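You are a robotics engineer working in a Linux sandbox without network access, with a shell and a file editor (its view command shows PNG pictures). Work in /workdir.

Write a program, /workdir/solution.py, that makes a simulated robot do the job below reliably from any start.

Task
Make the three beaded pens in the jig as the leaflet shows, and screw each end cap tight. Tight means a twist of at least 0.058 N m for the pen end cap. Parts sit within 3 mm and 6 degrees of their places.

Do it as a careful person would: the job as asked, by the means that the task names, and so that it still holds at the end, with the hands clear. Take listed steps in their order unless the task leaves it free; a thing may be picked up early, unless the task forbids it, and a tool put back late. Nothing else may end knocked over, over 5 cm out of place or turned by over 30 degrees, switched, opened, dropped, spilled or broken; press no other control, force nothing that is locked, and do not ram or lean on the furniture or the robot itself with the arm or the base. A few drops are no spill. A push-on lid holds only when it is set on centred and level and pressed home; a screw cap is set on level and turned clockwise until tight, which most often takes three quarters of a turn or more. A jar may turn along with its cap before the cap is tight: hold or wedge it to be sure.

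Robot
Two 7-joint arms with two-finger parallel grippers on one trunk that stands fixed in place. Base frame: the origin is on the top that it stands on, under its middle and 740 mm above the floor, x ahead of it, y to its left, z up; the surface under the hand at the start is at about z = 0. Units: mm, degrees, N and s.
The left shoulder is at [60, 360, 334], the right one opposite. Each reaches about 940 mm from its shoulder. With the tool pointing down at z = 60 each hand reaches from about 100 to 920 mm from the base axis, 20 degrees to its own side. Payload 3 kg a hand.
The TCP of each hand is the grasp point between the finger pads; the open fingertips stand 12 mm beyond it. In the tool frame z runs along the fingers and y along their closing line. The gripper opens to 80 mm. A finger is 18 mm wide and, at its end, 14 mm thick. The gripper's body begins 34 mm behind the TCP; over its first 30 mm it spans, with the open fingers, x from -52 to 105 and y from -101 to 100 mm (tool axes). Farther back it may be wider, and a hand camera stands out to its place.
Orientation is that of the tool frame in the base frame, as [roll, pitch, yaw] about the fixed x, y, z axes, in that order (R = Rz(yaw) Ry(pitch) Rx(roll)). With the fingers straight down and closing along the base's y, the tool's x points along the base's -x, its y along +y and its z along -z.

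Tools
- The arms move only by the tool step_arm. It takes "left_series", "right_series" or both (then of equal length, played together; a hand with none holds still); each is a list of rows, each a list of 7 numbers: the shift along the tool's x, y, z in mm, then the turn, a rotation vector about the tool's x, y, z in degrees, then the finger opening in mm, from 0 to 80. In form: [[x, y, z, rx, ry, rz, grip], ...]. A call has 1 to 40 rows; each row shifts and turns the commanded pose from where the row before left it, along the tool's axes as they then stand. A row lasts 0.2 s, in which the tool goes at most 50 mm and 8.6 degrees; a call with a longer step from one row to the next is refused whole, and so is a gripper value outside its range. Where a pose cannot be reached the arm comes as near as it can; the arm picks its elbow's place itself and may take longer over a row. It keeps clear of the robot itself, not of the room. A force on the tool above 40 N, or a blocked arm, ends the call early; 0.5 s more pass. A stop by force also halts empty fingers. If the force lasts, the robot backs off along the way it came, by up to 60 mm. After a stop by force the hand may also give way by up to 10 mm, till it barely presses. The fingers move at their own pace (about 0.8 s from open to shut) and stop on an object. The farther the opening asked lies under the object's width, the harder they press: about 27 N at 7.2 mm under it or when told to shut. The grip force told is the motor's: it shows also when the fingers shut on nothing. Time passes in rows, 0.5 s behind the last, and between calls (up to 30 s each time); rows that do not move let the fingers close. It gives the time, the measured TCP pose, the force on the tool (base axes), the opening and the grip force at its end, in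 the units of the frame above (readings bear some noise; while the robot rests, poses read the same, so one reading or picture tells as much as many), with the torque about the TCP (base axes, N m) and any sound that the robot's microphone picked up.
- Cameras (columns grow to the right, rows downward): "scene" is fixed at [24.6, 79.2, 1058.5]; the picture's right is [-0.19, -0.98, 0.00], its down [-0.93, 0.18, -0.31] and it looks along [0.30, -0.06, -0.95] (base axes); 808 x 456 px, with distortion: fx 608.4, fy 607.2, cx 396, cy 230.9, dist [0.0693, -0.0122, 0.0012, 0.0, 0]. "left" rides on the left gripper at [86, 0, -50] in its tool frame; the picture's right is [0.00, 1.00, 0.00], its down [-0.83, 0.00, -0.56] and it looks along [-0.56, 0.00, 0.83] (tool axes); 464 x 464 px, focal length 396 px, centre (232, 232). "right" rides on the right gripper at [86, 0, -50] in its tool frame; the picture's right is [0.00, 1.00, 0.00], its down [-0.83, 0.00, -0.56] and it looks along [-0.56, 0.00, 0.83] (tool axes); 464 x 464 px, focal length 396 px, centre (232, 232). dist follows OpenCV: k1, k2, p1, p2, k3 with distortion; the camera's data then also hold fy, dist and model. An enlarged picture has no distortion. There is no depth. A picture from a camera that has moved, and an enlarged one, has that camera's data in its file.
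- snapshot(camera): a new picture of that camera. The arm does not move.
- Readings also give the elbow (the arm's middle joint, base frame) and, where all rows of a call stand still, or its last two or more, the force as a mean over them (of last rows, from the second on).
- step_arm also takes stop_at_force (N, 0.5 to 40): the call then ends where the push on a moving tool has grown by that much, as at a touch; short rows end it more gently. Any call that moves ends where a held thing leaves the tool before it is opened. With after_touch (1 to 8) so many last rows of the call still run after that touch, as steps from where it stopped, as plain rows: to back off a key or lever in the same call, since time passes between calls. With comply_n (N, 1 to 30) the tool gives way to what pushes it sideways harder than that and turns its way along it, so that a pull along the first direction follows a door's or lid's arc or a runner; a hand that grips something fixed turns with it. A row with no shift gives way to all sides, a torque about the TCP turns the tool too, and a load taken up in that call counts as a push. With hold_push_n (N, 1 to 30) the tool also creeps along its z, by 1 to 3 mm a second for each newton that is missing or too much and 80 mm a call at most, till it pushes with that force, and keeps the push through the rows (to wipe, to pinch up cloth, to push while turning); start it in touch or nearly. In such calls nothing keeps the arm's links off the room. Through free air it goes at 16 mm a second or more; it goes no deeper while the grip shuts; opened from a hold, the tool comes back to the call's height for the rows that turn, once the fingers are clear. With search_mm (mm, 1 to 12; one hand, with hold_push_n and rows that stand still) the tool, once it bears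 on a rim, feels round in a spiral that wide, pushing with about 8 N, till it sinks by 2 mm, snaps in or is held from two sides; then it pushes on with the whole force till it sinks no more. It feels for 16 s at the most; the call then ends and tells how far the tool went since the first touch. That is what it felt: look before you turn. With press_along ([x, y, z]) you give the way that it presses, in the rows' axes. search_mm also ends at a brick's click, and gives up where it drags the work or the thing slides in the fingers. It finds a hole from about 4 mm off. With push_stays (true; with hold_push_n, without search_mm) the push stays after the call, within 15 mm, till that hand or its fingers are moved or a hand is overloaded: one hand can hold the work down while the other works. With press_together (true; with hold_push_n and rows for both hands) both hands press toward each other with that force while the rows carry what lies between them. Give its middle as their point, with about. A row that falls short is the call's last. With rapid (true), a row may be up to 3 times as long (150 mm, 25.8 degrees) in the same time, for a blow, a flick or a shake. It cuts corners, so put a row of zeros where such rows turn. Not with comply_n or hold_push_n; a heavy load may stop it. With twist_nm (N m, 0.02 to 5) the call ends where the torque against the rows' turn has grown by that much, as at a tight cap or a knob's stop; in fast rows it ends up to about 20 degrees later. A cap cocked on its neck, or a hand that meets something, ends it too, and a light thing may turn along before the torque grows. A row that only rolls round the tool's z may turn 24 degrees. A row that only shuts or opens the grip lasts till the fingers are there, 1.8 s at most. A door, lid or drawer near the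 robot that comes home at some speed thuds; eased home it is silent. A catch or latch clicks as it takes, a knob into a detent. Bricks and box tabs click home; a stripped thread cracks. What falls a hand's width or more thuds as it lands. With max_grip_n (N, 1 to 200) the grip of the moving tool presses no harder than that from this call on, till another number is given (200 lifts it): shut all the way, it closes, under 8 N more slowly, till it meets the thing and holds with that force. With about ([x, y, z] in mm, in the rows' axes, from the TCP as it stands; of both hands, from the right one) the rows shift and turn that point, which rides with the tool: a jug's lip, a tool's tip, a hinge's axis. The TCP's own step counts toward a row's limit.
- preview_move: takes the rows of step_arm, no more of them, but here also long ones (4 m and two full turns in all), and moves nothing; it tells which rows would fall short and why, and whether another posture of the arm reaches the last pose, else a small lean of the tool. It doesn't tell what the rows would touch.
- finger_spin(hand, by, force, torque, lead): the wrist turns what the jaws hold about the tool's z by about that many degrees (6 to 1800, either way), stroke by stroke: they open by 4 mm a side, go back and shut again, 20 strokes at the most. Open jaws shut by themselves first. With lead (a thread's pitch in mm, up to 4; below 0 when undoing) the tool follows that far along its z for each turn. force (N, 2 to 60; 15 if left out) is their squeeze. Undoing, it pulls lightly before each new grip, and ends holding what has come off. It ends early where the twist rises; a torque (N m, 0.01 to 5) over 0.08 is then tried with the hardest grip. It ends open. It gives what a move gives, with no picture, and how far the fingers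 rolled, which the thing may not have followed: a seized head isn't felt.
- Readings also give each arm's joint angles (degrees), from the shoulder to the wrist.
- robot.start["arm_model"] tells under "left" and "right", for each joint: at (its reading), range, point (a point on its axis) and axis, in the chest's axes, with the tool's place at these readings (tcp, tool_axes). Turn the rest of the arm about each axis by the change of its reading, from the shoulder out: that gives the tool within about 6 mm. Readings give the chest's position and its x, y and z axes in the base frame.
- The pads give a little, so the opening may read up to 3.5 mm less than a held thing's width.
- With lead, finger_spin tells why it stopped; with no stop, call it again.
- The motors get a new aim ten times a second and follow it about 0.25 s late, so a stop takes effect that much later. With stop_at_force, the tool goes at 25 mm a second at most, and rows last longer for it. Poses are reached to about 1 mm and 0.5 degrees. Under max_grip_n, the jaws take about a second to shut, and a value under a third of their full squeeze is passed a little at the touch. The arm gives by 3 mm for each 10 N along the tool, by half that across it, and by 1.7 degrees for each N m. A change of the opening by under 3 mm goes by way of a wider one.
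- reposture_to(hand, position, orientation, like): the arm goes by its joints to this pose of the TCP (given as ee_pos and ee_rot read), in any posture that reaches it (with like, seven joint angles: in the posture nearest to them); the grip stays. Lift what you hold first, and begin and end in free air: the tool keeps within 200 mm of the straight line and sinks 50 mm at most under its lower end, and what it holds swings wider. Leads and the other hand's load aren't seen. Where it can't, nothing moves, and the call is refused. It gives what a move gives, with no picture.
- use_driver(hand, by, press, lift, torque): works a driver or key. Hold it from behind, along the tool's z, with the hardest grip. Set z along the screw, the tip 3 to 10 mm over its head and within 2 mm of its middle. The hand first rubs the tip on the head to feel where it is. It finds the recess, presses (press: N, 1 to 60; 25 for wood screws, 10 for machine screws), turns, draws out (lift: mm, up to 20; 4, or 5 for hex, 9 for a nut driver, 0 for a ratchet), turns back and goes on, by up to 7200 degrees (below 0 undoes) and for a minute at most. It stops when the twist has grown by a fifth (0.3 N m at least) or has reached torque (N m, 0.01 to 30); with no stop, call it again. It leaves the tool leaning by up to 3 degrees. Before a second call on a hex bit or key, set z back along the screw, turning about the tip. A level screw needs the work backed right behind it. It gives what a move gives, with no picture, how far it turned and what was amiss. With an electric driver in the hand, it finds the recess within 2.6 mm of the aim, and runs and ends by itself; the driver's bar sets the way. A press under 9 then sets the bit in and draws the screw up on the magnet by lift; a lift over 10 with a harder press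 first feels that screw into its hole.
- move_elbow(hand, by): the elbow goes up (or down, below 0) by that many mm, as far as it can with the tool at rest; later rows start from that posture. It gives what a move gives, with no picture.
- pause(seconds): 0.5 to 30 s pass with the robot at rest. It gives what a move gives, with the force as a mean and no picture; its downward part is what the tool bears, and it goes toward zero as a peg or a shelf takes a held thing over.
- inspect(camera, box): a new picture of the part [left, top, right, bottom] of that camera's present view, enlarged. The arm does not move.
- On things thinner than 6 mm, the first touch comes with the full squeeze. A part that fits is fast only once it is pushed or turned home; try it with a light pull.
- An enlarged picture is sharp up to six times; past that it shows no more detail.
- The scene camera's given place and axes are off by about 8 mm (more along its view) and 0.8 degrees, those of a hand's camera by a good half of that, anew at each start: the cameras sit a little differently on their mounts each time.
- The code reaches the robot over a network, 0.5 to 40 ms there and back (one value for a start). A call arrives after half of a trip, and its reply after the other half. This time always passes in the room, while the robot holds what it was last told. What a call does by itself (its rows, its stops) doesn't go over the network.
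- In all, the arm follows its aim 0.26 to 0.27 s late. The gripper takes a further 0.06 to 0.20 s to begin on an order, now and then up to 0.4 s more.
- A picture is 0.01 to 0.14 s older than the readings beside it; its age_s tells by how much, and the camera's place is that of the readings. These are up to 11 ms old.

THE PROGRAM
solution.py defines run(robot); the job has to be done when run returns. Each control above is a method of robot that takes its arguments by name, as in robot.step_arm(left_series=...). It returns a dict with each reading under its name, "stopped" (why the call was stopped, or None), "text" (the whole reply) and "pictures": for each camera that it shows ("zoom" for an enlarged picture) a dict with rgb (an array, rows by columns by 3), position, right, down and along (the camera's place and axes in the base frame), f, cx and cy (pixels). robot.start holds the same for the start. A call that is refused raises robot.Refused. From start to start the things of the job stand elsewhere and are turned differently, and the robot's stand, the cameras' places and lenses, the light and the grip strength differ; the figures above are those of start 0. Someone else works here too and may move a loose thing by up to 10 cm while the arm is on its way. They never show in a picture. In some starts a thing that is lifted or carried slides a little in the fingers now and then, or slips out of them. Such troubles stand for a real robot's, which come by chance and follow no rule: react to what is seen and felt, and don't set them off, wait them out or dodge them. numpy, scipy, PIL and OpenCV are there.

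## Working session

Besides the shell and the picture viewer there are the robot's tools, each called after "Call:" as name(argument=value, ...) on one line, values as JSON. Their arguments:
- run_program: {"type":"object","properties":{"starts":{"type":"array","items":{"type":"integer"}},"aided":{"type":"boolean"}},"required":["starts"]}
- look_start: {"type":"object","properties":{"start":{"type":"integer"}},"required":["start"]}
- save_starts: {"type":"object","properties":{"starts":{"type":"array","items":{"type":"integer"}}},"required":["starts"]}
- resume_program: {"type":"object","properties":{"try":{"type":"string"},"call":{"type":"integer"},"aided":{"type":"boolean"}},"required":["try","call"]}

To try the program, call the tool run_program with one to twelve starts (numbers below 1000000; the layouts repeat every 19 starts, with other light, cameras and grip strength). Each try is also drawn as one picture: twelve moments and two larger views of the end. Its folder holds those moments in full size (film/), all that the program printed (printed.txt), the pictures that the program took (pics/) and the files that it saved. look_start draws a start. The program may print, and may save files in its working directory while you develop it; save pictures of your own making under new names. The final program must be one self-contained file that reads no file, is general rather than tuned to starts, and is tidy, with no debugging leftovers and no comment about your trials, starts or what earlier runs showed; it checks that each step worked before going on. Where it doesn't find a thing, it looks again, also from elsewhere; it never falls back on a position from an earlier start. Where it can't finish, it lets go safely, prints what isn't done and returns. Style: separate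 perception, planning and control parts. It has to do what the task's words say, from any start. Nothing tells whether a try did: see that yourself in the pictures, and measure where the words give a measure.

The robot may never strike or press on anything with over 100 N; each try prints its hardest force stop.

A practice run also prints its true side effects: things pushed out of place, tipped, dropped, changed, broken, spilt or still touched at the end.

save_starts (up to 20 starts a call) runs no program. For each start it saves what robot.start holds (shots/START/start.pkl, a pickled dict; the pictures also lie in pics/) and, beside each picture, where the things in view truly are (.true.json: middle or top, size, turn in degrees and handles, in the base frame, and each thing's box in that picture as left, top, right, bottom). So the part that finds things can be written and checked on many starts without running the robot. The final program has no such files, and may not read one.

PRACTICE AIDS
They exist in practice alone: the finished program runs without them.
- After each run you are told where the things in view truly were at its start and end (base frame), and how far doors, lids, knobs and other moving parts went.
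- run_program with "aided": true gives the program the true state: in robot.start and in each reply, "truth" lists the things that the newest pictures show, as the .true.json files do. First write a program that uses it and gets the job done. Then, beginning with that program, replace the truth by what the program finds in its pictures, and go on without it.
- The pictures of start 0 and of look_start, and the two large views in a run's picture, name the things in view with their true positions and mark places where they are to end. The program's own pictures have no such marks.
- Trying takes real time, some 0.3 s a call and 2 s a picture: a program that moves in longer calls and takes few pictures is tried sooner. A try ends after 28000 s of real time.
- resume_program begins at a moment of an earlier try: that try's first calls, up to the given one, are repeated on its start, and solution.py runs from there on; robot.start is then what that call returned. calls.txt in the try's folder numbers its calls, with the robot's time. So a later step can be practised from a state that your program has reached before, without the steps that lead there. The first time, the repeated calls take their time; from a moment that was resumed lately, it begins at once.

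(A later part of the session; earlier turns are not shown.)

```bash
cd /workdir && cat src/a_head.py src/c_plan.py
```

```text
"""Makes three beaded pens in their jig and screws their end caps tight.

Units are mm, degrees, N and s; places are given in the robot's base frame.
The file has four parts: perception, planning, control and the job itself.
"""
from contextlib import suppress
from dataclasses import dataclass, field, replace
from heapq import merge
from itertools import islice, product

import cv2
import numpy as np
from scipy import fft, ndimage, optimize
from scipy.spatial.transform import Rotation

UP = np.array([0.0, 0.0, 1.0])
CAMERA_AT = np.array([86.0, 0.0, -50.0])            # hand camera, tool frame; its axes are right, down, along
CAMERA_AXES = np.array([[0.0, -0.8269, -0.5623], [1.0, 0.0, 0.0], [0.0, -0.5623, 0.8269]])
CAMERA_DOWN_TILT = 34.0                             # the tool's tilt that makes it look straight down


class Setback(Exception):
    """A step did not work; it can be tried again."""


class OutOfReach(Setback):
    """The arm could not go all the way that it was told."""


MISHAPS = (Setback, ValueError, IndexError, cv2.error)      # a step also fails where its pictures cannot be worked out


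def unit(v):
    v = np.asarray(v, float)
    return v / np.sqrt((v * v).sum(-1, keepdims=True) + 1e-24)


def cross(a, b):
    a, b = np.asarray(a), np.asarray(b)
    return a[..., [1, 2, 0]] * b[..., [2, 0, 1]] - a[..., [2, 0, 1]] * b[..., [1, 2, 0]]


def wrap(angle, period=360.0):
    return (angle + period / 2) % period - period / 2


def heading(yaw):
    angle = np.radians(yaw)
    return np.stack([np.cos(angle), np.sin(angle), 0.0 * angle], -1)


def bearing(v):
    return float(np.degrees(np.arctan2(v[1], v[0])))


def turn(rotvec):
    return Rotation.from_rotvec(rotvec, degrees=True).as_matrix()


def rotvec_of(matrix):
    return Rotation.from_matrix(matrix).as_rotvec(degrees=True)


def angle_between(a, b):
    return float(np.degrees(np.arccos(np.clip(unit(a) @ unit(b), -1.0, 1.0))))


def turn_onto(a, b):
    """The least turn that takes one direction to another."""
    return turn(angle_between(a, b) * unit(cross(a, b)))


def tool_axes(yaw, tilt):
    """Tool frame with a level closing line. At tilt 0 the fingers point down and the
    camera looks toward the yaw; a positive tilt raises the camera."""
    ahead, across = heading(yaw), heading(np.add(yaw, 90))
    c, s = np.cos(np.radians(tilt))[..., None], np.sin(np.radians(tilt))[..., None]
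    return np.stack([s * UP - c * ahead, across, -c * UP - s * ahead], -1)


@dataclass(frozen=True)
class Pose:
    """A tool pose. The yaw is not wrapped, so that it also tells the way round."""
    p: np.ndarray
    yaw: float
    tilt: float = 0.0

    @property
    def R(self):
        return tool_axes(self.yaw, self.tilt)

    def shifted(self, shift):
        return replace(self, p=self.p + shift)

    def raised(self, dz):
        return self.shifted(dz * UP)

    def at_height(self, z):
        return self.raised(z - self.p[2])

    def toward(self, other, share):
        return Pose(self.p + share * (other.p - self.p), self.yaw + share * (other.yaw - self.yaw),
                    self.tilt + share * (other.tilt - self.tilt))

    def near(self, other):
        return np.linalg.norm(self.p - other.p) < 30 and abs(self.yaw - other.yaw) < 12 and abs(self.tilt - other.tilt) < 4

    @staticmethod
    def putting(point, place, yaw, tilt):
        """The pose that puts a point of the tool frame at a place."""
        return Pose(place - tool_axes(yaw, tilt) @ point, yaw, tilt)

    @staticmethod
    def looking_at(place, yaw, tilt, distance):
        return Pose.putting(CAMERA_AT + distance * CAMERA_AXES[:, 2], np.asarray(place, float), yaw, tilt)


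# ======================================================================================
# Planning: the arm's reach and the hand's bulk
# ======================================================================================

class Kinematics:
    """An arm's joints, to tell which poses it can take."""
    FOLDED, APART = 222.0, 268.0        # how near the wrist may come to its own shoulder, and to the other upper arm
    STRETCHED = 700.0                   # and how far it may go from its own

    def __init__(self, model, chest_p, chest_R):
        self.zero, self.limits = np.array(model["at"]), np.array(model["range"]) + [3.0, -3.0]
        self.points, self.axes = chest_p + np.array(model["point"]) @ chest_R.T, unit(model["axis"]) @ chest_R.T
        self.tcp, self.tool = chest_p + chest_R @ model["tcp"], chest_R @ np.transpose(model["tool_axes"])
        self.shoulder, self.sense = self.points[0], np.sign(self.axes[0, 2])
        wrist = (self.tcp - self.points[4]) @ self.tool
        self.hand_length, self.wrist_offset = wrist[2], np.hypot(*wrist[:2])
        self.other_arm = self.shoulder * [1, -1, 1] + 115 * UP

    def azimuth(self, place):
        return bearing(place - self.shoulder)

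    def radius(self, place):
        return float(np.linalg.norm((place - self.shoulder)[:2]))

    def span(self, pose):
        """The least distance from the shoulder that a pose leaves the wrist."""
        along = pose.R[:, 2]
        reach = pose.p - self.hand_length * along - self.shoulder
        return np.hypot(reach @ along, np.linalg.norm(cross(reach, along)) - self.wrist_offset)

    def crowding(self, pose):
        """By how much a pose brings the wrist too near its own shoulder, and the other arm."""
        apart = pose.p - self.hand_length * pose.R[:, 2] - self.other_arm
        return self.FOLDED - self.span(pose), self.APART - np.linalg.norm([*apart[:2], min(apart[2], 0.0)])

    def eased(self, pose):
        """The pose, moved aside as far as the wrist needs."""
        for _ in range(12):
            own, other, far = np.maximum([*self.crowding(pose), self.span(pose) - self.STRETCHED], 0.0)
            if own + other + far < 0.5:
                break
            pose = pose.shifted((own - far) * heading(self.azimuth(pose.p)) + other * heading(bearing(pose.p - self.other_arm)))
        return pose

    def middle_yaw(self, place):
        """The yaw at a place from which the wrist can turn equally far both ways."""
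        return self.azimuth(place) - self.sense * self.limits[6].mean()

    def yaws(self, place, yaws):
        """Each way round by which the wrist can have these yaws at a place."""
        middle, half = self.middle_yaw(place), np.ptp(self.limits[6]) / 2 - 8.0
        return [yaw + lap for yaw in yaws for lap in (-360, 0, 360) if abs(yaw + lap - middle) <= half]

    def upright(self, pose):
        """Joint angles, with the elbow up, that come roughly to a pose."""
        azimuth = self.azimuth(pose.p)
        return [self.sense * azimuth, -10.0, 0.0, 130.0, 0.0, 55.0, self.sense * (azimuth - pose.yaw)]

    def forward(self, angles):
        R, shift, points, axes = np.tile(np.eye(3), (len(angles), 1, 1)), 0.0, [], []
        for point, axis, angle in zip(self.points, self.axes, (angles - self.zero).T):
            points.append(R @ point + shift)
            axes.append(R @ axis)
            R = R @ turn(np.outer(angle, axis))
            shift = points[-1] - R @ point
        return R @ self.tcp + shift, R @ self.tool, np.stack(points, 1), np.stack(axes, 1)

    def solve(self, poses):
        """For each pose: whether it is in reach, the joint angles and the joints' places."""
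        p, R = np.array([pose.p for pose in poses]), tool_axes(*np.transpose([(pose.yaw, pose.tilt) for pose in poses]))
        angles = np.array([self.upright(pose) for pose in poses])
        for _ in range(30):
            tcp, tool, points, axes = self.forward(angles)
            miss = np.hstack([p - tcp, 200 * np.radians(rotvec_of(R @ tool.transpose(0, 2, 1)))])
            reached = np.linalg.norm(miss, axis=1) < 2.0
            if reached.all():
                break
            slopes = np.concatenate([cross(axes, tcp[:, None] - points), 200 * axes], 2)
            for _ in range(2):
                damped = slopes.transpose(0, 2, 1) @ slopes + 150 * np.eye(6)
                step = np.degrees(slopes @ np.linalg.solve(damped, miss[..., None]))[..., 0]
                slopes = slopes * ~np.where(step > 0, angles >= self.limits[:, 1], angles <= self.limits[:, 0])[..., None]
            angles = np.clip(angles + step / np.maximum(np.abs(step).max(1, keepdims=True) / 20, 1), *self.limits.T)
        return reached, angles, points


def balls_in(low, high, radius, step, margin=0.0):
    """Balls (x, y, z, radius) that line a box."""
    low, high = np.add(low, radius), np.subtract(high, radius)
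    ticks = [np.linspace(a, b, 1 + int(np.ceil(max(b - a, 0) / step))) for a, b in zip(low, high)]
    centres = np.array(list(product(*ticks)))
    centres = centres[(np.isclose(centres, low) | np.isclose(centres, high)).any(1)]
    return np.column_stack([centres, np.full(len(centres), radius + margin)])


FINGER = np.vstack([balls_in([-9, 0, -5], [9, 14.4, 12], 0.0, 3.8), balls_in([-10, 4, -15], [10, 21, -3], 3.0, 6.0, 1.0),
                    balls_in([-11, 10, -34], [11, 26, -14], 3.0, 6.0, 1.0)])
HAND = np.vstack([balls_in([-19, -101, -150], [19, 101, -34], 10.0, 15.0, 4.0),
                  balls_in([-52, -11, -80], [-28, 11, -44], 8.0, 9.0, 4.0),
                  [[x, 0, z, radius] for x, z, radius in ((90, -65, 22), (66, -76, 13), (52, -83, 13), (38, -90, 13))],
                  [[*centre, 15.0] for z in (-117, -140) for centre in circle(34, z, 12)[:-1]],
                  [[0, 0, -165, 50], [0, 0, -210, 55]]])


def balls_of(part):
    """Balls that cover a part."""
    along = np.arange(min(part.kind.radius - part.kind.length / 2, 0.0), part.kind.length / 2 - part.kind.radius + 4, 8.0)
    return np.column_stack([part.p + along[:, None] * part.axis, np.full(len(along), part.kind.radius + 1)])


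def clearances(scene, poses, openings, but=None, load=None, joints=None):
    """For each pose how far the hand keeps from the table and its slabs, and from all else."""
    p, R = np.array([pose.p for pose in poses]), tool_axes(*np.transpose([(pose.yaw, pose.tilt) for pose in poses]))
    spread = np.broadcast_to(openings, len(poses))[:, None, None] * R[:, None, :, 1] / 2
    groups = [(FINGER, spread), (FINGER * [1, -1, 1, 1], -spread), (HAND, 0.0)] + ([(balls_of(load), 0.0)] if load else [])
    groups = [((p[:, None] + shift + balls[:, :3] @ R.transpose(0, 2, 1)).astype(np.float32), balls[:, 3])
              for balls, shift in groups]
    if joints is not None:
        forearm = joints[:, 4:5] + np.linspace(0, 1, 7)[:, None] * (joints[:, 3:4] - joints[:, 4:5])
        groups.append((forearm, np.full(7, 62.0)))
    slabs, others, floor, rest = scene.slabs(), scene.obstacles(but), np.inf, np.inf
    for centres, radii in groups:
        horizon = radii.max() + 25.0
        floor = np.minimum(floor, (np.minimum(distance_to(slabs, centres, horizon), centres[..., 2]) - radii).min(1))
        rest = np.minimum(rest, (distance_to(others, centres, horizon) - radii).min(1))
    return floor, rest


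# ======================================================================================
# Planning: choosing poses and ways
# ======================================================================================

FINGER_PLAY = 6.0                                   # how much wider than a part the fingers are opened
TILTS = (0, 12, -12, 24, -24, -32, 35, 45, 50)      # at which the hand can work on the table
COARSE, FINE = (15.0, TILTS), (5.0, range(-32, 51, 4))                  # the step of the yaws, and the tilts, to try


@dataclass
class Option:
    cost: float
    pose: Pose
    opening: float
    load: Part = None           # the part as it lies in the tool frame
    direct: bool = True         # whether, so held, it can go straight onto its pen
    arm: object = None

    @property
    def width(self):
        return self.opening - FINGER_PLAY


def cheapest(options, surcharge, batch=48):
    """Yields the options in the order of their cost plus a surcharge that is dear to work out."""
    options, ready = sorted((option for option in options if np.isfinite(option.cost)), key=lambda option: option.cost), []
    while options or ready:
        if options and (not ready or options[0].cost < ready[0].cost):
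            some, options = options[:batch], options[batch:]
            ready += [replace(option, cost=option.cost + extra) for option, extra in zip(some, surcharge(some)) if extra < np.inf]
            ready.sort(key=lambda option: option.cost)
        else:
            yield ready.pop(0)


def distinct(options, most):
    """Yields options, so many at the most, that differ clearly from those before them."""
    given = []
    for option in options:
        if not any(option.pose.near(other) for other in given):
            given.append(option.pose)
            yield option
            if len(given) == most:
                return


def workable(scene, kinematics, options, least, ample, but=None, load=None, least_floor=0.8):
    """Yields the options that are in reach and keep the least clearance; ample clearance counts in their favour."""
    def surcharge(some):
        poses = [option.pose for option in some]
        reached, _, joints = kinematics.solve(poses)
        floor, rest = clearances(scene, poses, [option.opening for option in some], but, load, joints)
        tightness = np.clip((ample - rest) / (ample - least), 0, 1)
        return np.where(reached & (floor > least_floor) & (rest > least), 4 * tightness ** 2, np.inf)

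    return cheapest(options, surcharge)


def strain(kinematics, pose, lift=0.0):
    """How awkward a pose, from which the hand has to rise straight, is for the arm."""
    crowding = max(*kinematics.crowding(pose), *kinematics.crowding(pose.raised(lift)))
    twist, stretch = pose.yaw - kinematics.middle_yaw(pose.p), kinematics.span(pose) - 600
    return np.inf if crowding > 0 else max(crowding + 20, 0) / 20 + (max(stretch, 0) / 55) ** 2 + (twist / 130) ** 4


def viewpoints(scene, kinematics, place, depths, yaw, opening, load, eyes, but=None, lean=0, along=None):
    """Poses with the fingers pointing at a place, near a yaw and a lean, that see it from elsewhere
    than the eyes given, and if so asked from along a line."""
    screens, options = scene.screens(but), []
    aside = 70.0 if load and load.kind is BARREL and load.p[0] > 10 else 0.0    # to see past a barrel before the camera
    ways = kinematics.yaws(place, yaw + np.arange(-180, 180, 20))
    for (rank, depth), tilt, way in product(enumerate(depths), (0, -20, 20, 40, -35, 55), ways):
        pose = Pose.putting([0, aside, depth], place, way, tilt)
        eye = pose.p + pose.R @ CAMERA_AT
        apart = min([angle_between(eye - place, other - place) for other in eyes], default=90.0)
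        cost = rank + abs(tilt - lean) / 15 + abs(way - yaw) / 80 + (max(38 - apart, 0) / 9) ** 2 + strain(kinematics, pose)
        options.append(Option(cost if along is None else cost / 4 - 15 * abs(unit(eye - place) @ along), pose, opening))
    return (option for option in workable(scene, kinematics, options, 8.0, 14.0, load=load)
            if in_sight(screens, option.pose.p + option.pose.R @ CAMERA_AT, place, skip=20.0))


def overviews(scene, kinematics, place, height, yaw, opening, load):
    """Poses that look down on a place."""
    options = []
    for tilt, way in product((CAMERA_DOWN_TILT, 20, 5, 48), kinematics.yaws(place, range(-180, 180, 20))):
        pose = Pose.looking_at(place, way, tilt, height)
        options.append(Option(abs(way - yaw) / 80 + abs(tilt - CAMERA_DOWN_TILT) / 8 + strain(kinematics, pose), pose, opening))
    return workable(scene, kinematics, options, 15.0, 24.0, load=load)


def closings(part, step):
    """Yaws to grip a part at, each with the turn that the pads then give it and how far it stays askew."""
    kind, grid = part.kind, np.arange(-180.0, 180.0, step)
    if kind.flats:
        lines = [sign * part.R @ heading(flat) for flat in kind.flats for sign in (1, -1)]
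        lines = [(line, unit(line * [1, 1, 0])) for line in lines if abs(line[2]) < 0.55]
        return [(bearing(line) - 90, turn_onto(line, level), 0.1 * angle_between(line, level)) for line, level in lines]
    found = []
    for yaw in np.append(grid, wrap(bearing(part.axis) + np.array([0, 180]))):
        line = heading(yaw + 90)
        askew = abs(angle_between(part.axis, line) - 90)
        if kind is ROUND or askew > 85 and kind is not BARREL:
            found.append((yaw, np.eye(3), askew))
        elif askew < 16:
            found.append((yaw, turn_onto(part.axis, part.axis - (part.axis @ line) * line), 0.3 * askew))
    return found


def upright_tilts(load):
    """The tool's tilts at which the part that it holds stands upright."""
    signs = (1, -1) if load.kind.reversible else (1,)
    tilts = [np.degrees(np.arctan2(sign * load.axis[0], -sign * load.axis[2])) for sign in signs]
    return sorted((float(tilt) for tilt in tilts if abs(tilt) < 100), key=abs)


def clear_height(part):
    """How far a part is lifted to be clear of its peg or holder."""
    return 45.0 if part.kind is BARREL else 25.0


def grip_places(part):
    """Where a part can be gripped, each with its surface there: a barrel by its rod, or by its body if it has fallen."""
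    points = part.kind.shape.points
    if part.kind is not BARREL:
        return [(part.p, points)]
    return [(part.p + along * part.axis, points[np.abs(points[:, 2] - along) < 30] if along < 0 else circle(1.5, along))
            for along in ((41.0,) if part.sunk else (41.0, 58.0, 24.0, -5.0, -40.0))]


def holds(scene, kind, place, tilt):
    """Where in the tool frame a part's place can lie when it is gripped at a tilt, and how much worse than the best that is."""
    c, s, found = np.cos(np.radians(tilt)), np.sin(np.radians(tilt)), []
    levels = {scene.level(place + shift) for shift in circle(22.0, 0.0, 8) if scene.level(place + shift) > scene.level(place)}
    for level, aside in product({scene.level(place), *levels}, (0, 3, -3)):
        x = float(np.clip(aside - tilt / 7, -6, 6))
        least = (12 * c + 9 * abs(s) + 1.7 + level - place[2] + x * s) / c
        z = max(3.0, least, min(least + 0.6, 7.1))          # the fingertips keep a little farther off where that costs no hold
        shallow = max(z - (10.0 if kind is DAISY else 7.0), 0.0)
        if shallow < (3.5 if kind is BARREL else 7.5):
            found.append((np.array([x, 0.0, z]), abs(aside) / 2.5 + z / 20 + min(shallow ** 2 / 2, 1.5 * shallow)))
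    return found


def fouls_hand(load):
    """Whether a held part would touch the hand's body."""
    balls = balls_of(load)
    return (np.linalg.norm(balls[:, None, :3] - HAND[:, :3], axis=2) < HAND[:, 3] + 2.0).any()


def grasps(scene, kinematics, part, yaw_step, tilts):
    """Ways to grip a part, the best first."""
    options, kind = [], part.kind
    for rank, (place, surface) in enumerate(grip_places(part)):
        places = [(tilt, *hold) for tilt in tilts for hold in holds(scene, kind, place, tilt)]
        for yaw, squaring, askew in closings(part, yaw_step):
            squared = replace(part, p=place + squaring @ (part.p - place), R=squaring @ part.R, sunk=0.0)
            width = 2 * np.abs(surface @ squared.R.T @ heading(yaw + 90)).max()
            for way, (tilt, point, poor) in product(kinematics.yaws(place, [yaw]), places):
                pose = Pose.putting(point, place, way, tilt)
                cost = (rank + (kind is DAISY and width > 15)) / 2 + abs(tilt) / 20 + poor
                cost += strain(kinematics, pose, clear_height(part))
                load, opening = squared.seen_from(pose.p, pose.R), width + FINGER_PLAY
                if not np.isfinite(cost) or kind is BARREL and fouls_hand(load):
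                    continue
                upright = min(map(abs, upright_tilts(load)), default=np.inf)
                if askew < 6 and poor < 4.5 and upright < (20 if kind is CAP else np.inf):
                    options.append(Option(cost + askew / 2 + upright / 25 + 2 * (kind is CAP and upright > 5), pose, opening, load))
                if not part.sunk:
                    options.append(Option(cost + 9 + min(askew, 8) / 2 + least_unrest(load) / 8, pose, opening, load, direct=False))
    return workable(scene, kinematics, options, 0.8, 5.0, but=part)


def least_unrest(load):
    """How far from resting a held part can be set down."""
    rises = tool_axes(np.zeros(len(TILTS)), np.array(TILTS))[:, 2] @ load.axis
    if load.kind is BARREL:
        return float(np.degrees(np.arcsin(min(np.abs(rises).min(), 1.0))))
    return float(np.degrees(np.arccos(min((np.abs(rises) if load.kind.reversible else rises).max(), 1.0))))


def free_spots(scene, kinematics, near):
    """Places on the bare table with room all round, in easy reach."""
    spots = Plan(15.0, (200, -480), (470, 480)).points(1.0).reshape(-1, 3)
    room = np.minimum(distance_to(scene.obstacles() + scene.slabs(), spots, 50.0),
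                      distance_to(scene.screens(), spots + 45 * UP, 130.0) / 2.6)
    radius = np.linalg.norm((spots - kinematics.shoulder)[:, :2], axis=1)
    on_table = spots[:, 1].clip(scene.barrel_board.p[1] - 100, scene.peg_board.p[1] + 120) == spots[:, 1]
    cost = (50 - room) / 5 + np.maximum(np.abs(radius - 480) - 110, 0) / 15 + np.linalg.norm(spots - near, axis=1) / 400
    order = [i for i in np.argsort(cost) if room[i] > 20 and on_table[i]]
    return [(spots[i] * [1, 1, 0], cost[i]) for i in order[:40:5]]


def shut_in(scene, arms, parts):
    """Those of the parts that none of the arms could grip once the pens stand."""
    def finished(pen):
        barrel = Part(BARREL, scene.socket(pen) * [1, 1, 0] + (PLATE_TOP + BARREL_HALF) * UP, np.eye(3), None, sunk=1.0)
        return replace(pen, stack=[BARREL, ROUND, DAISY, ROUND, CAP], barrel=barrel)

    later = replace(scene, parts=[part for part in scene.parts if part.kind is not BARREL], pens=list(map(finished, scene.pens)))
    return [part for part in parts if not any(any(grasps(later, kinematics, part, *COARSE)) for kinematics in arms)]


def set_downs(scene, kinematics, load, opening, near):
    """Ways to put a held part on the table, as nearly at rest as may be."""
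    options = []
    tilts = [*TILTS, *(tilt for tilt in upright_tilts(load) if -33 < tilt < 50)]
    for (spot, cost), tilt in product(free_spots(scene, kinematics, near), tilts):
        placed = load.carried(np.zeros(3), tool_axes(0.0, tilt))
        fingertips = -(12 * np.cos(np.radians(tilt)) + 9 * abs(np.sin(np.radians(tilt))))
        lowest = placed.p[2] + (load.kind.shape.points @ placed.R[2]).min()
        height = max(0.2 - lowest, 1.2 - fingertips)
        for way in kinematics.yaws(spot, range(-180, 180, 30)):
            pose = Pose.putting(load.p, spot, way, tilt).at_height(height)
            poor = placed.unrest / 4 + abs(tilt) / 60 + (height + lowest) / 4
            options.append(Option(cost + poor + strain(kinematics, pose, 30), pose, opening, load))
    return workable(scene, kinematics, options, 4.0, 15.0, **(dict(load=load, least_floor=-3.0) if load.kind is BARREL else {}))


def placings(scene, kinematics, load, opening, pen, near_yaw, but=None):
    """Ways to let go of a held part on its pen, or of a barrel in its socket."""
    kind, options = load.kind, []
    if kind is BARREL:
        places, wanted = [scene.socket(pen) + (PLATE_TOP - SOCKET_TOP + BARREL_HALF) * UP], bearing(scene.jig.R[:, 1])
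    else:
        rises = [max(pen.seat(kind) + 2, BARREL_HALF - depth) for depth in (28, 21, 14, 8)]
        places, wanted = [pen.barrel.p + rise * pen.barrel.axis for rise in rises], bearing(scene.jig.R[:, 0])
    for (rank, place), tilt in product(enumerate(places), upright_tilts(load)):
        tilt = 0.0 if abs(tilt) < (5.0 if kind is CAP else 1.5) else tilt
        own = bearing(tool_axes(0.0, tilt) @ load.R[:, 0])
        yaws = wanted - own + np.arange(0, 360, kind.period) if kind.period else np.arange(0, 360, 15.0)
        for way in kinematics.yaws(place, wrap(yaws)):
            pose = Pose.putting(load.p, place, way, tilt)
            no_room_to_turn = kind is CAP and way < kinematics.middle_yaw(place) - 30
            cost = rank / 2 + abs(tilt) / 25 + abs(way - near_yaw) / 200 + 3 * no_room_to_turn + strain(kinematics, pose, 50)
            options.append(Option(cost, pose, opening, load))
    return workable(scene, kinematics, options, 0.8, 4.0, but)


def entering(load, pose, mouth):
    """The pose, turned like the one given, that puts a held part's lower end at a mouth."""
    return Pose.putting(min(load.ends, key=lambda end: pose.R[2] @ end), mouth, pose.yaw, pose.tilt)


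def sweep(kinematics, start, goal):
    """Poses from one to another, swinging round the shoulder."""
    (r0, a0), (r1, a1) = ((kinematics.radius(pose.p), kinematics.azimuth(pose.p)) for pose in (start, goal))
    count = 1 + int(max(np.linalg.norm(goal.p - start.p) / 35, np.hypot(goal.yaw - start.yaw, goal.tilt - start.tilt) / 14))
    poses = []
    for share in np.linspace(0, 1, count + 1):
        pose, place = start.toward(goal, share), kinematics.shoulder + (r0 + share * (r1 - r0)) * heading(a0 + share * (a1 - a0))
        poses.append(replace(pose, p=place).at_height(pose.p[2]))
    return poses


def routes(scene, kinematics, start, goal, opening, load):
    """Yields ways, each in legs: up, round the shoulder and down; the lowest first."""
    def shaft(pose, height):
        return [kinematics.eased(pose.at_height(z)) for z in np.linspace(pose.p[2], height, 2 + int((height - pose.p[2]) / 20))[1:]]

    def free(poses, least):
        return not poses or np.min(clearances(scene, poses, opening, load=load)) > least

    azimuth = (kinematics.azimuth(start.p) + kinematics.azimuth(goal.p)) / 2
    between = Pose(kinematics.shoulder + 450 * heading(azimuth), (start.yaw + goal.yaw) / 2)
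    least = np.clip(np.linalg.norm((goal.p - start.p)[:2]) / 4 + abs(goal.yaw - start.yaw) / 4, 3.0, 18.0)
    for detour in ([], [between]):
        found = 0
        for height in max(start.p[2], goal.p[2]) + np.array([0, 25, 50, 80, 115, 150, 200, 260, 330]):
            up, down = shaft(start, height), shaft(goal, height)
            stops = [up[-1], *(stop.at_height(height) for stop in detour), down[-1]]
            way = [kinematics.eased(pose) for a, b in zip(stops, stops[1:]) for pose in sweep(kinematics, a, b)[1:]]
            slanted = [pose for end, leg in ((start, up), (goal, down)) for pose in leg if np.linalg.norm((pose.p - end.p)[:2]) > 2]
            if found < 2 and height < 520 and free([up[-1], *way], least) and free(slanted, 3.0):
                found += 1
                if kinematics.solve(way)[0].all():
                    yield [up, way, [*down[-2::-1], goal]]


def carrying_routes(scene, kinematics, start, goal, opening, load):
    """Yields ways like routes, but first those that keep a load low over the table for as long as there is room."""
    height = max(start.p[2], 65.0)
    if load and goal.p[2] > height + 40:
        low = [kinematics.eased(pose) for pose in sweep(kinematics, start.at_height(height), goal.at_height(height))]
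        free = (np.minimum(*clearances(scene, low, opening, load=load)) > 22) & kinematics.solve(low)[0]
        low = low[:max(np.append(free, False).argmin() - 1, 0)]
        if len(low) > 2:
            yield from ([low[:1], low[1:], *legs] for legs in routes(scene, kinematics, low[-1], goal, opening, load))
    yield from routes(scene, kinematics, start, goal, opening, load)
```

```bash
cd /workdir && cat src/e_cell.py
```

```text
class Cell:
    """Both arms and what is known of the scene: takes the arms about and has them look."""
    SURVEY = (((260, 500, 0), 55, 34, 400), ((450, 420, 0), -10, 34, 400), ((230, 250, 0), -20, 34, 400),     # place, yaw, tilt
              ((430, 170, 0), 30, 34, 400), ((480, 60, 40), -70, 0, 400), ((250, 30, 0), -70, 34, 400),       # and distance,
              ((480, 0, 40), 0, -15, 380), ((480, 40, 40), 45, 5, 400))                                       # for the left arm
    OUTSKIRTS = ((680, 200, 0), (660, 480, 0), (330, 640, 0), (80, 600, 0), (110, 160, 0))
    CLOSE_UPS = ((330, 0, -110), (150, 25, -30), (50, 0, 55), (150, -20, 115), (50, 0, -70), (260, 0, 70))    # depth, tilt, yaw

    def __init__(self, robot):
        readings = dict(robot.start)
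        self.arms = [Arm(robot, name, readings) for name in ("left", "right")]
        feet = [Column(arm.kinematics.shoulder, 400.0, 103.0) for arm in self.arms]
        self.scene = Scene(feet + [Column(np.array([4.0, 0.0]), 400.0, 70.0)])
        self.blanks, self.lost_at = [], None        # where a close look showed nothing, and where a part went missing

    def go(self, arm, goal, opening, then=()):
        """Takes an arm by a free way to a pose from which it can go on to others. Returns whether there was one."""
        for _ in range(2):
            ways = carrying_routes(self.scene, arm.kinematics, arm.aim, goal, max(opening, arm.width), arm.load)
            legs = next((legs for legs in ways if arm.can_follow(sum(legs, []), then)), None)
            if not legs:
                break
            with suppress(OutOfReach):
                arm.move(*legs, opening=opening)
                return not then or arm.can_follow(then)
        return False

    def park(self, arm):
        """Takes an arm out of the other's way and puts its elbow up."""
        rest = Pose(np.array([500.0, 590.0 * arm.side, 450.0]), 10.0 * arm.side)
        if np.linalg.norm(arm.p - rest.p) < 20:
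            return
        for height in (200.0, 290.0, 380.0):
            if self.go(arm, rest, arm.opening):
                break
            with suppress(OutOfReach):
                arm.move([arm.kinematics.eased(arm.aim.at_height(z)) for z in np.linspace(arm.p[2], max(arm.p[2], height), 9)[1:]])
        if arm.p[2] < 280:
            raise Setback(f"the {arm.name} arm finds no way up")
        if arm.swivelled or np.linalg.norm(arm.p - rest.p) > 20:
            arm.straighten(rest)

    def travel(self, arm, goal, opening=None, then=()):
        self.park(self.other(arm))
        return self.go(arm, goal, arm.opening if opening is None else opening, then)

    def other(self, arm):
        return self.arms[arm is self.arms[0]]

    def visit(self, arm, options):
        """Goes to the first of the options that it can get to."""
        return any(self.travel(arm, option.pose) for option in distinct(options, 12))

    def arms_for(self, place):
        return sorted(self.arms, key=lambda arm: abs(arm.kinematics.radius(place) - 490))

    def look(self, arm, places, depths, count, reach, views=(), but=None, along=None):
        """Close views from several sides, aimed at the first of some places."""
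        views = list(views)
        for _ in range(count):
            eyes = [view.eye for view in views]
            if self.visit(arm, viewpoints(self.scene, arm.kinematics, places[0], depths, arm.aim.yaw, arm.width, arm.load,
                                          eyes, but, along=along)):
                views.append(arm.close_view(*places, reach=reach))
        return views

    def look_down(self, arm, places):
        return [arm.fine_views()[1] for place in places
                if self.visit(arm, overviews(self.scene, arm.kinematics, place, 400.0, arm.aim.yaw, arm.width, arm.load))]

    def sweep_table(self, shift):
        """Views of the whole table: all of them, and those from straight above once more, finer."""
        views, fine = [], []
        for arm in self.arms:
            self.park(arm)
        for arm in self.arms:
            for place, yaw, tilt, distance in self.SURVEY:
                pose = Pose.looking_at(np.add(place, shift) * [1, arm.side, 1], yaw * arm.side, tilt, distance)
                if self.travel(arm, pose):
                    whole, *finer = arm.fine_views() if tilt == CAMERA_DOWN_TILT else [arm.view()]
                    views.append(whole)
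                    fine += finer
        return views, fine

    def survey(self):
        """Calibrates the cameras and finds the furniture and the parts."""
        scene, views, fine = self.scene, [], []
        for arm in self.arms:
            arm.move([arm.aim.at_height(max(arm.p[2], 400.0))])
        for shift in ((0, 0, 0), (30, -40, 0), (-25, 35, 0)):
            views, fine = (old + new for old, new in zip((views, fine), self.sweep_table(shift)))
            spots = calibrate([arm.camera for arm in self.arms], views)
            for view in fine:
                view.place()
            scene.peg_board, scene.barrel_board, scene.jig = find_flat(FLATS, [view for view in views if view.axes[2, 2] < -0.95])
            scene.leaflet = find_leaflet(spots, [view for view in views if abs(view.eye[1]) < 300])
            if scene.leaflet and min(fit.support for fit in scene.flats) > 0.35:
                scene.pens = read_labels(scene.jig, fine)
                scene.parts = find_barrels(fine, scene.holes()[:len(HOLDERS_AT)])
                scene.parts += find_small_parts(scene, fine, scene.is_open, 28)
                return
        raise Setback("the jig, the boards and the leaflet were not all found")

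    def sight_sockets(self, arm):
        """Close views of the jig's sockets from all round, each with the socket's place and pixel.
        There are none if the jig is not where it was."""
        scene, sightings = self.scene, []
        sockets = [scene.socket(pen) for pen in scene.pens]
        for depth, tilt, yaw in self.CLOSE_UPS:
            yaw = arm.kinematics.middle_yaw(sockets[1]) + arm.kinematics.sense * yaw
            options = viewpoints(scene, arm.kinematics, sockets[1], (depth, depth + 60), yaw, arm.width, None, [], lean=tilt)
            if self.visit(arm, options):
                views = [(arm.close_view(place - 10 * UP, reach=32.0), place) for place in filter(arm.faces, sockets)]
                fits = [measure_socket([view], place, scene.jig.R) for view, place in views]
                if len(fits) > 1 and max(fit.support for fit in fits) < 0.2:
                    return []
                sightings += [(view, place, view.project(fit.p)) for (view, place), fit in zip(views, fits) if fit.support > 0.35]
        return sightings

    def calibrate_near(self, arm):
        """Refines an arm's camera on the jig's sockets."""
        for _ in range(3):
            sightings = self.sight_sockets(arm)
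            if len(sightings) >= 8 and calibrate_near(arm.camera, sightings, self.scene.socket(self.scene.pens[1])):
                return
            self.refind(arm, JIG)
        raise Setback("the jig's sockets are not seen")

    def refind(self, arm, model):
        """Looks for a flat thing that may have been moved."""
        old = self.scene.flats[FLATS.index(model)]
        arm.rise(max(0.0, 200.0 - arm.p[2]))
        views = self.look_down(arm, old.p + np.array([[0, 60, 0], [0, -60, 0]]))
        for new in find_flat([model], views) if views else []:
            if new.support > 0.3 and np.linalg.norm(new.p - old.p) < 150:
                self.scene.shift(FLATS.index(model), new)

    def rescan(self, views, kind, colour, most):
        """Adds what these views show beside what is known: barrels or small parts, whichever is missed."""
        scene = self.scene

        def is_new(place):
            known = [part.p for part in scene.parts] + self.blanks
            return scene.is_open(place) and all(np.linalg.norm((place - other)[:2]) > 9 for other in known)

        if kind is BARREL:
            scene.parts += [part for part in find_barrels(views, scene.holes()) if is_new(part.p) and part.support > 0.3]
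            barrels = [part for part in scene.parts if part.kind is BARREL] + [pen.barrel for pen in scene.pens if pen.barrel]
            scene.parts += find_fallen(views, colour, [barrel.p for barrel in barrels])
        else:
            scene.parts += [part for part in find_small_parts(scene, views, is_new, most) if is_new(part.p)]

    def look_round(self, place):
        """Views round a place where a part went missing; what it lay on may have been moved."""
        arm = self.arms_for(place)[0]
        views = self.look_down(arm, place * [1, 1, 0] + np.array([[-30, 60, 0], [50, 0, 0], [-30, -60, 0]]))
        for model, fit in zip(FLATS, self.scene.flats):
            if views and is_gone(model, fit, views):
                self.refind(arm, model)
        return views

    def searches(self, kind, colour):
        """Looks further each time that it is asked: where a part was lost, more closely at what it
        may be taken for, all over the table and along its edges."""
        for shift in (None, (0, 0, 0), (35, -45, 0), (-35, 45, 0)):
            if shift:
                fine = self.sweep_table(shift)[1]
                self.scene.parts = [part for part in self.scene.parts if part.sure]
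                self.rescan(fine, kind, colour, 40)
                self.blanks = []
                yield
            for _ in range(2):
                if self.lost_at is not None:
                    place, self.lost_at = self.lost_at, None
                    self.rescan(self.look_round(place), kind, colour, 10)
                    yield
            for part in self.scene.lookalikes(kind, colour)[:4]:
                self.examine(self.arms_for(part.p)[0], part)
                yield
            for arm in self.arms if shift else ():
                self.rescan(self.look_down(arm, np.add(self.OUTSKIRTS, shift) * [1, arm.side, 1]), kind, colour, 15)
                yield

    def look_at_part(self, arms, part, count, views=(), along=None):
        """Adds so many close views of a loose part, by the first arm that can."""
        if part.sunk:
            places, depths, reach = [part.tip, part.tip - 75 * UP], (45, 90), 14.0
        else:
            places, depths, reach = [part.p, *part.ends][:1 + 2 * (part.kind is BARREL)], (110, 180, 260), 26.0
        wanted = len(views) + count
        for arm in arms:
            views = self.look(arm, places, depths, wanted - len(views), reach, views, part, along)
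        return views

    def examine_barrel(self, arms, part):
        views = self.look_at_part(arms, part, 2 if part.sunk else 3)
        if views and part.sunk:
            foot, _, depth = min(self.scene.holes(), key=lambda hole: np.linalg.norm(hole[0] - part.p))
            seen = measure_barrel(views, foot, bearing(part.R[:, 0]), depth)
            return seen if seen.support > 0.3 else None
        colour = min(BARREL.colours, key=lambda name: colour_misfit(part.hsv, name))
        seen = views and [measure_fallen(views, [(part.p, part.R)]), *find_fallen(views, colour, [])]
        seen = [one for one in seen if one.support > 0.3 and np.linalg.norm(one.p - part.p) < 60]
        return max(seen, key=lambda one: one.support, default=None)

    def examine_small_part(self, arms, part):
        views = self.look_at_part(arms, part, 2)
        seen = views and measure_part(part, views)
        if views and (not seen or seen.lean > 0 or seen.support < 0.55):
            views = self.look_at_part(arms, part, 1, views)
            seen = measure_part(seen or part, views)
        for _ in range(3 if seen and seen.kind is DAISY else 0):
            seen, clear = find_hole(seen, views)
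            if clear:
                break
            views = self.look_at_part(arms, part, 1, views, seen.axis)
        return seen or None

    def examine(self, arm, part):
        """Looks closely at a part and notes what is really there."""
        scene = self.scene
        if arm.swivelled:
            self.park(arm)
        seen = (self.examine_barrel if part.kind is BARREL else self.examine_small_part)((arm, self.other(arm)), part)
        scene.parts = [other for other in scene.parts if other is not part
                       and not (seen and np.linalg.norm((other.p - seen.p)[:2]) < 9)] + ([seen] if seen else [])
        if seen:
            seen.examined = True
        else:
            self.blanks.append(part.p)
            self.lost_at = part.p if part.sure else self.lost_at
        return seen

    def find(self, kind, colour, pen, choice):
        """A loose part of that kind and colour for a pen, looked at closely. Of several it takes the
        easiest to grip, or as a later choice another."""
        searches = self.searches(kind, colour)
        for _ in range(50):
            candidates = self.scene.candidates(kind, colour)
            if candidates:
                candidates = [part for part in candidates if part.sure] or candidates[:1]
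                best = {part: next(self.grasps(part, pen), None) for part in candidates}
                part = sorted(best, key=lambda part: best[part].cost if best[part] else np.inf)[choice % len(best)]
                seen = self.examine(best[part].arm if best[part] else self.arms_for(part.p)[0], part)
                if seen in self.scene.candidates(kind, colour):
                    return seen
            elif next(searches, True):
                break
        return None

    def grasps(self, part, pen):
        """Both arms' grasps that lead on to the pen, if one is given, or bring the part to a better place; the best first."""
        def of(arm, how):
            leads_on = {}
            far = abs(arm.kinematics.radius(part.p) - 490) / 150 + 0.7 * (arm.p[2] > 400)
            for option in islice(grasps(self.scene, arm.kinematics, part, *how), 300):
                load = option.load
                key = (*np.round(np.divide(upright_tilts(load), 6)), round(abs(load.R[1, 0])), round(load.p @ load.axis / 15))
                if pen and option.direct and key not in leads_on:
                    leads_on[key] = any(placings(self.scene, arm.kinematics, load, option.opening, pen, option.pose.yaw, part))
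                if not option.direct or leads_on.get(key):
                    yield replace(option, cost=option.cost + far, arm=arm)

        for how in (COARSE, FINE):
            yield from merge(*(of(arm, how) for arm in self.arms), key=lambda option: option.cost)

    def measure_pen(self, arm, pen):
        """Looks at where a pen's rod stands."""
        for _ in range(2):
            foot = self.scene.socket(pen) * [1, 1, 0] + PLATE_TOP * UP
            views = self.look(arm, foot + np.outer([2 * BARREL_HALF, 48], UP), (45, 90), 2, 12.0)
            yaw = bearing((pen.barrel.R @ [1, 0, 0]) if pen.barrel else self.scene.jig.R[:, 1])
            barrel = views and measure_barrel(views, foot, yaw, SOCKET_TOP - PLATE_TOP, pen.beaded, CAP in pen.stack)
            if barrel and barrel.support > 0.25:
                pen.barrel = barrel
                return views
            self.refind(arm, JIG)
        raise Setback(f"the {pen.colour} barrel is not seen in its socket")

    def measure_seat(self, arm, pen, kind, below, turns, highest):
        """Looks at how a part sits on a pen, on top of so many others."""
        seat, views = pen.seat(kind, below), []
        place = pen.barrel.p + seat * pen.barrel.axis
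        for _ in range(3):
            views = self.look(arm, [place, place + 6 * UP], (75, 110, 150), 1 + (len(turns) > 5), 24.0, views)
            fit = views and measure_seat(kind, pen.barrel, seat, views, turns, highest)
            if fit and fit.support > (0.25 if kind is DAISY else 0.4):
                return replace(fit, p=fit.p - place)
        return None

    def measure_mouth(self, arm, pen):
        """Looks at where a pen's socket is."""
        for _ in range(2):
            socket = self.scene.socket(pen)
            views = self.look(arm, [socket, socket - 20 * UP], (190, 260), 2, 28.0)
            fit = views and measure_socket(views, socket, self.scene.jig.R)
            if fit and fit.support > 0.35:
                return fit.p
            self.refind(arm, JIG)
        raise Setback(f"the {pen.colour} socket is not seen")
```

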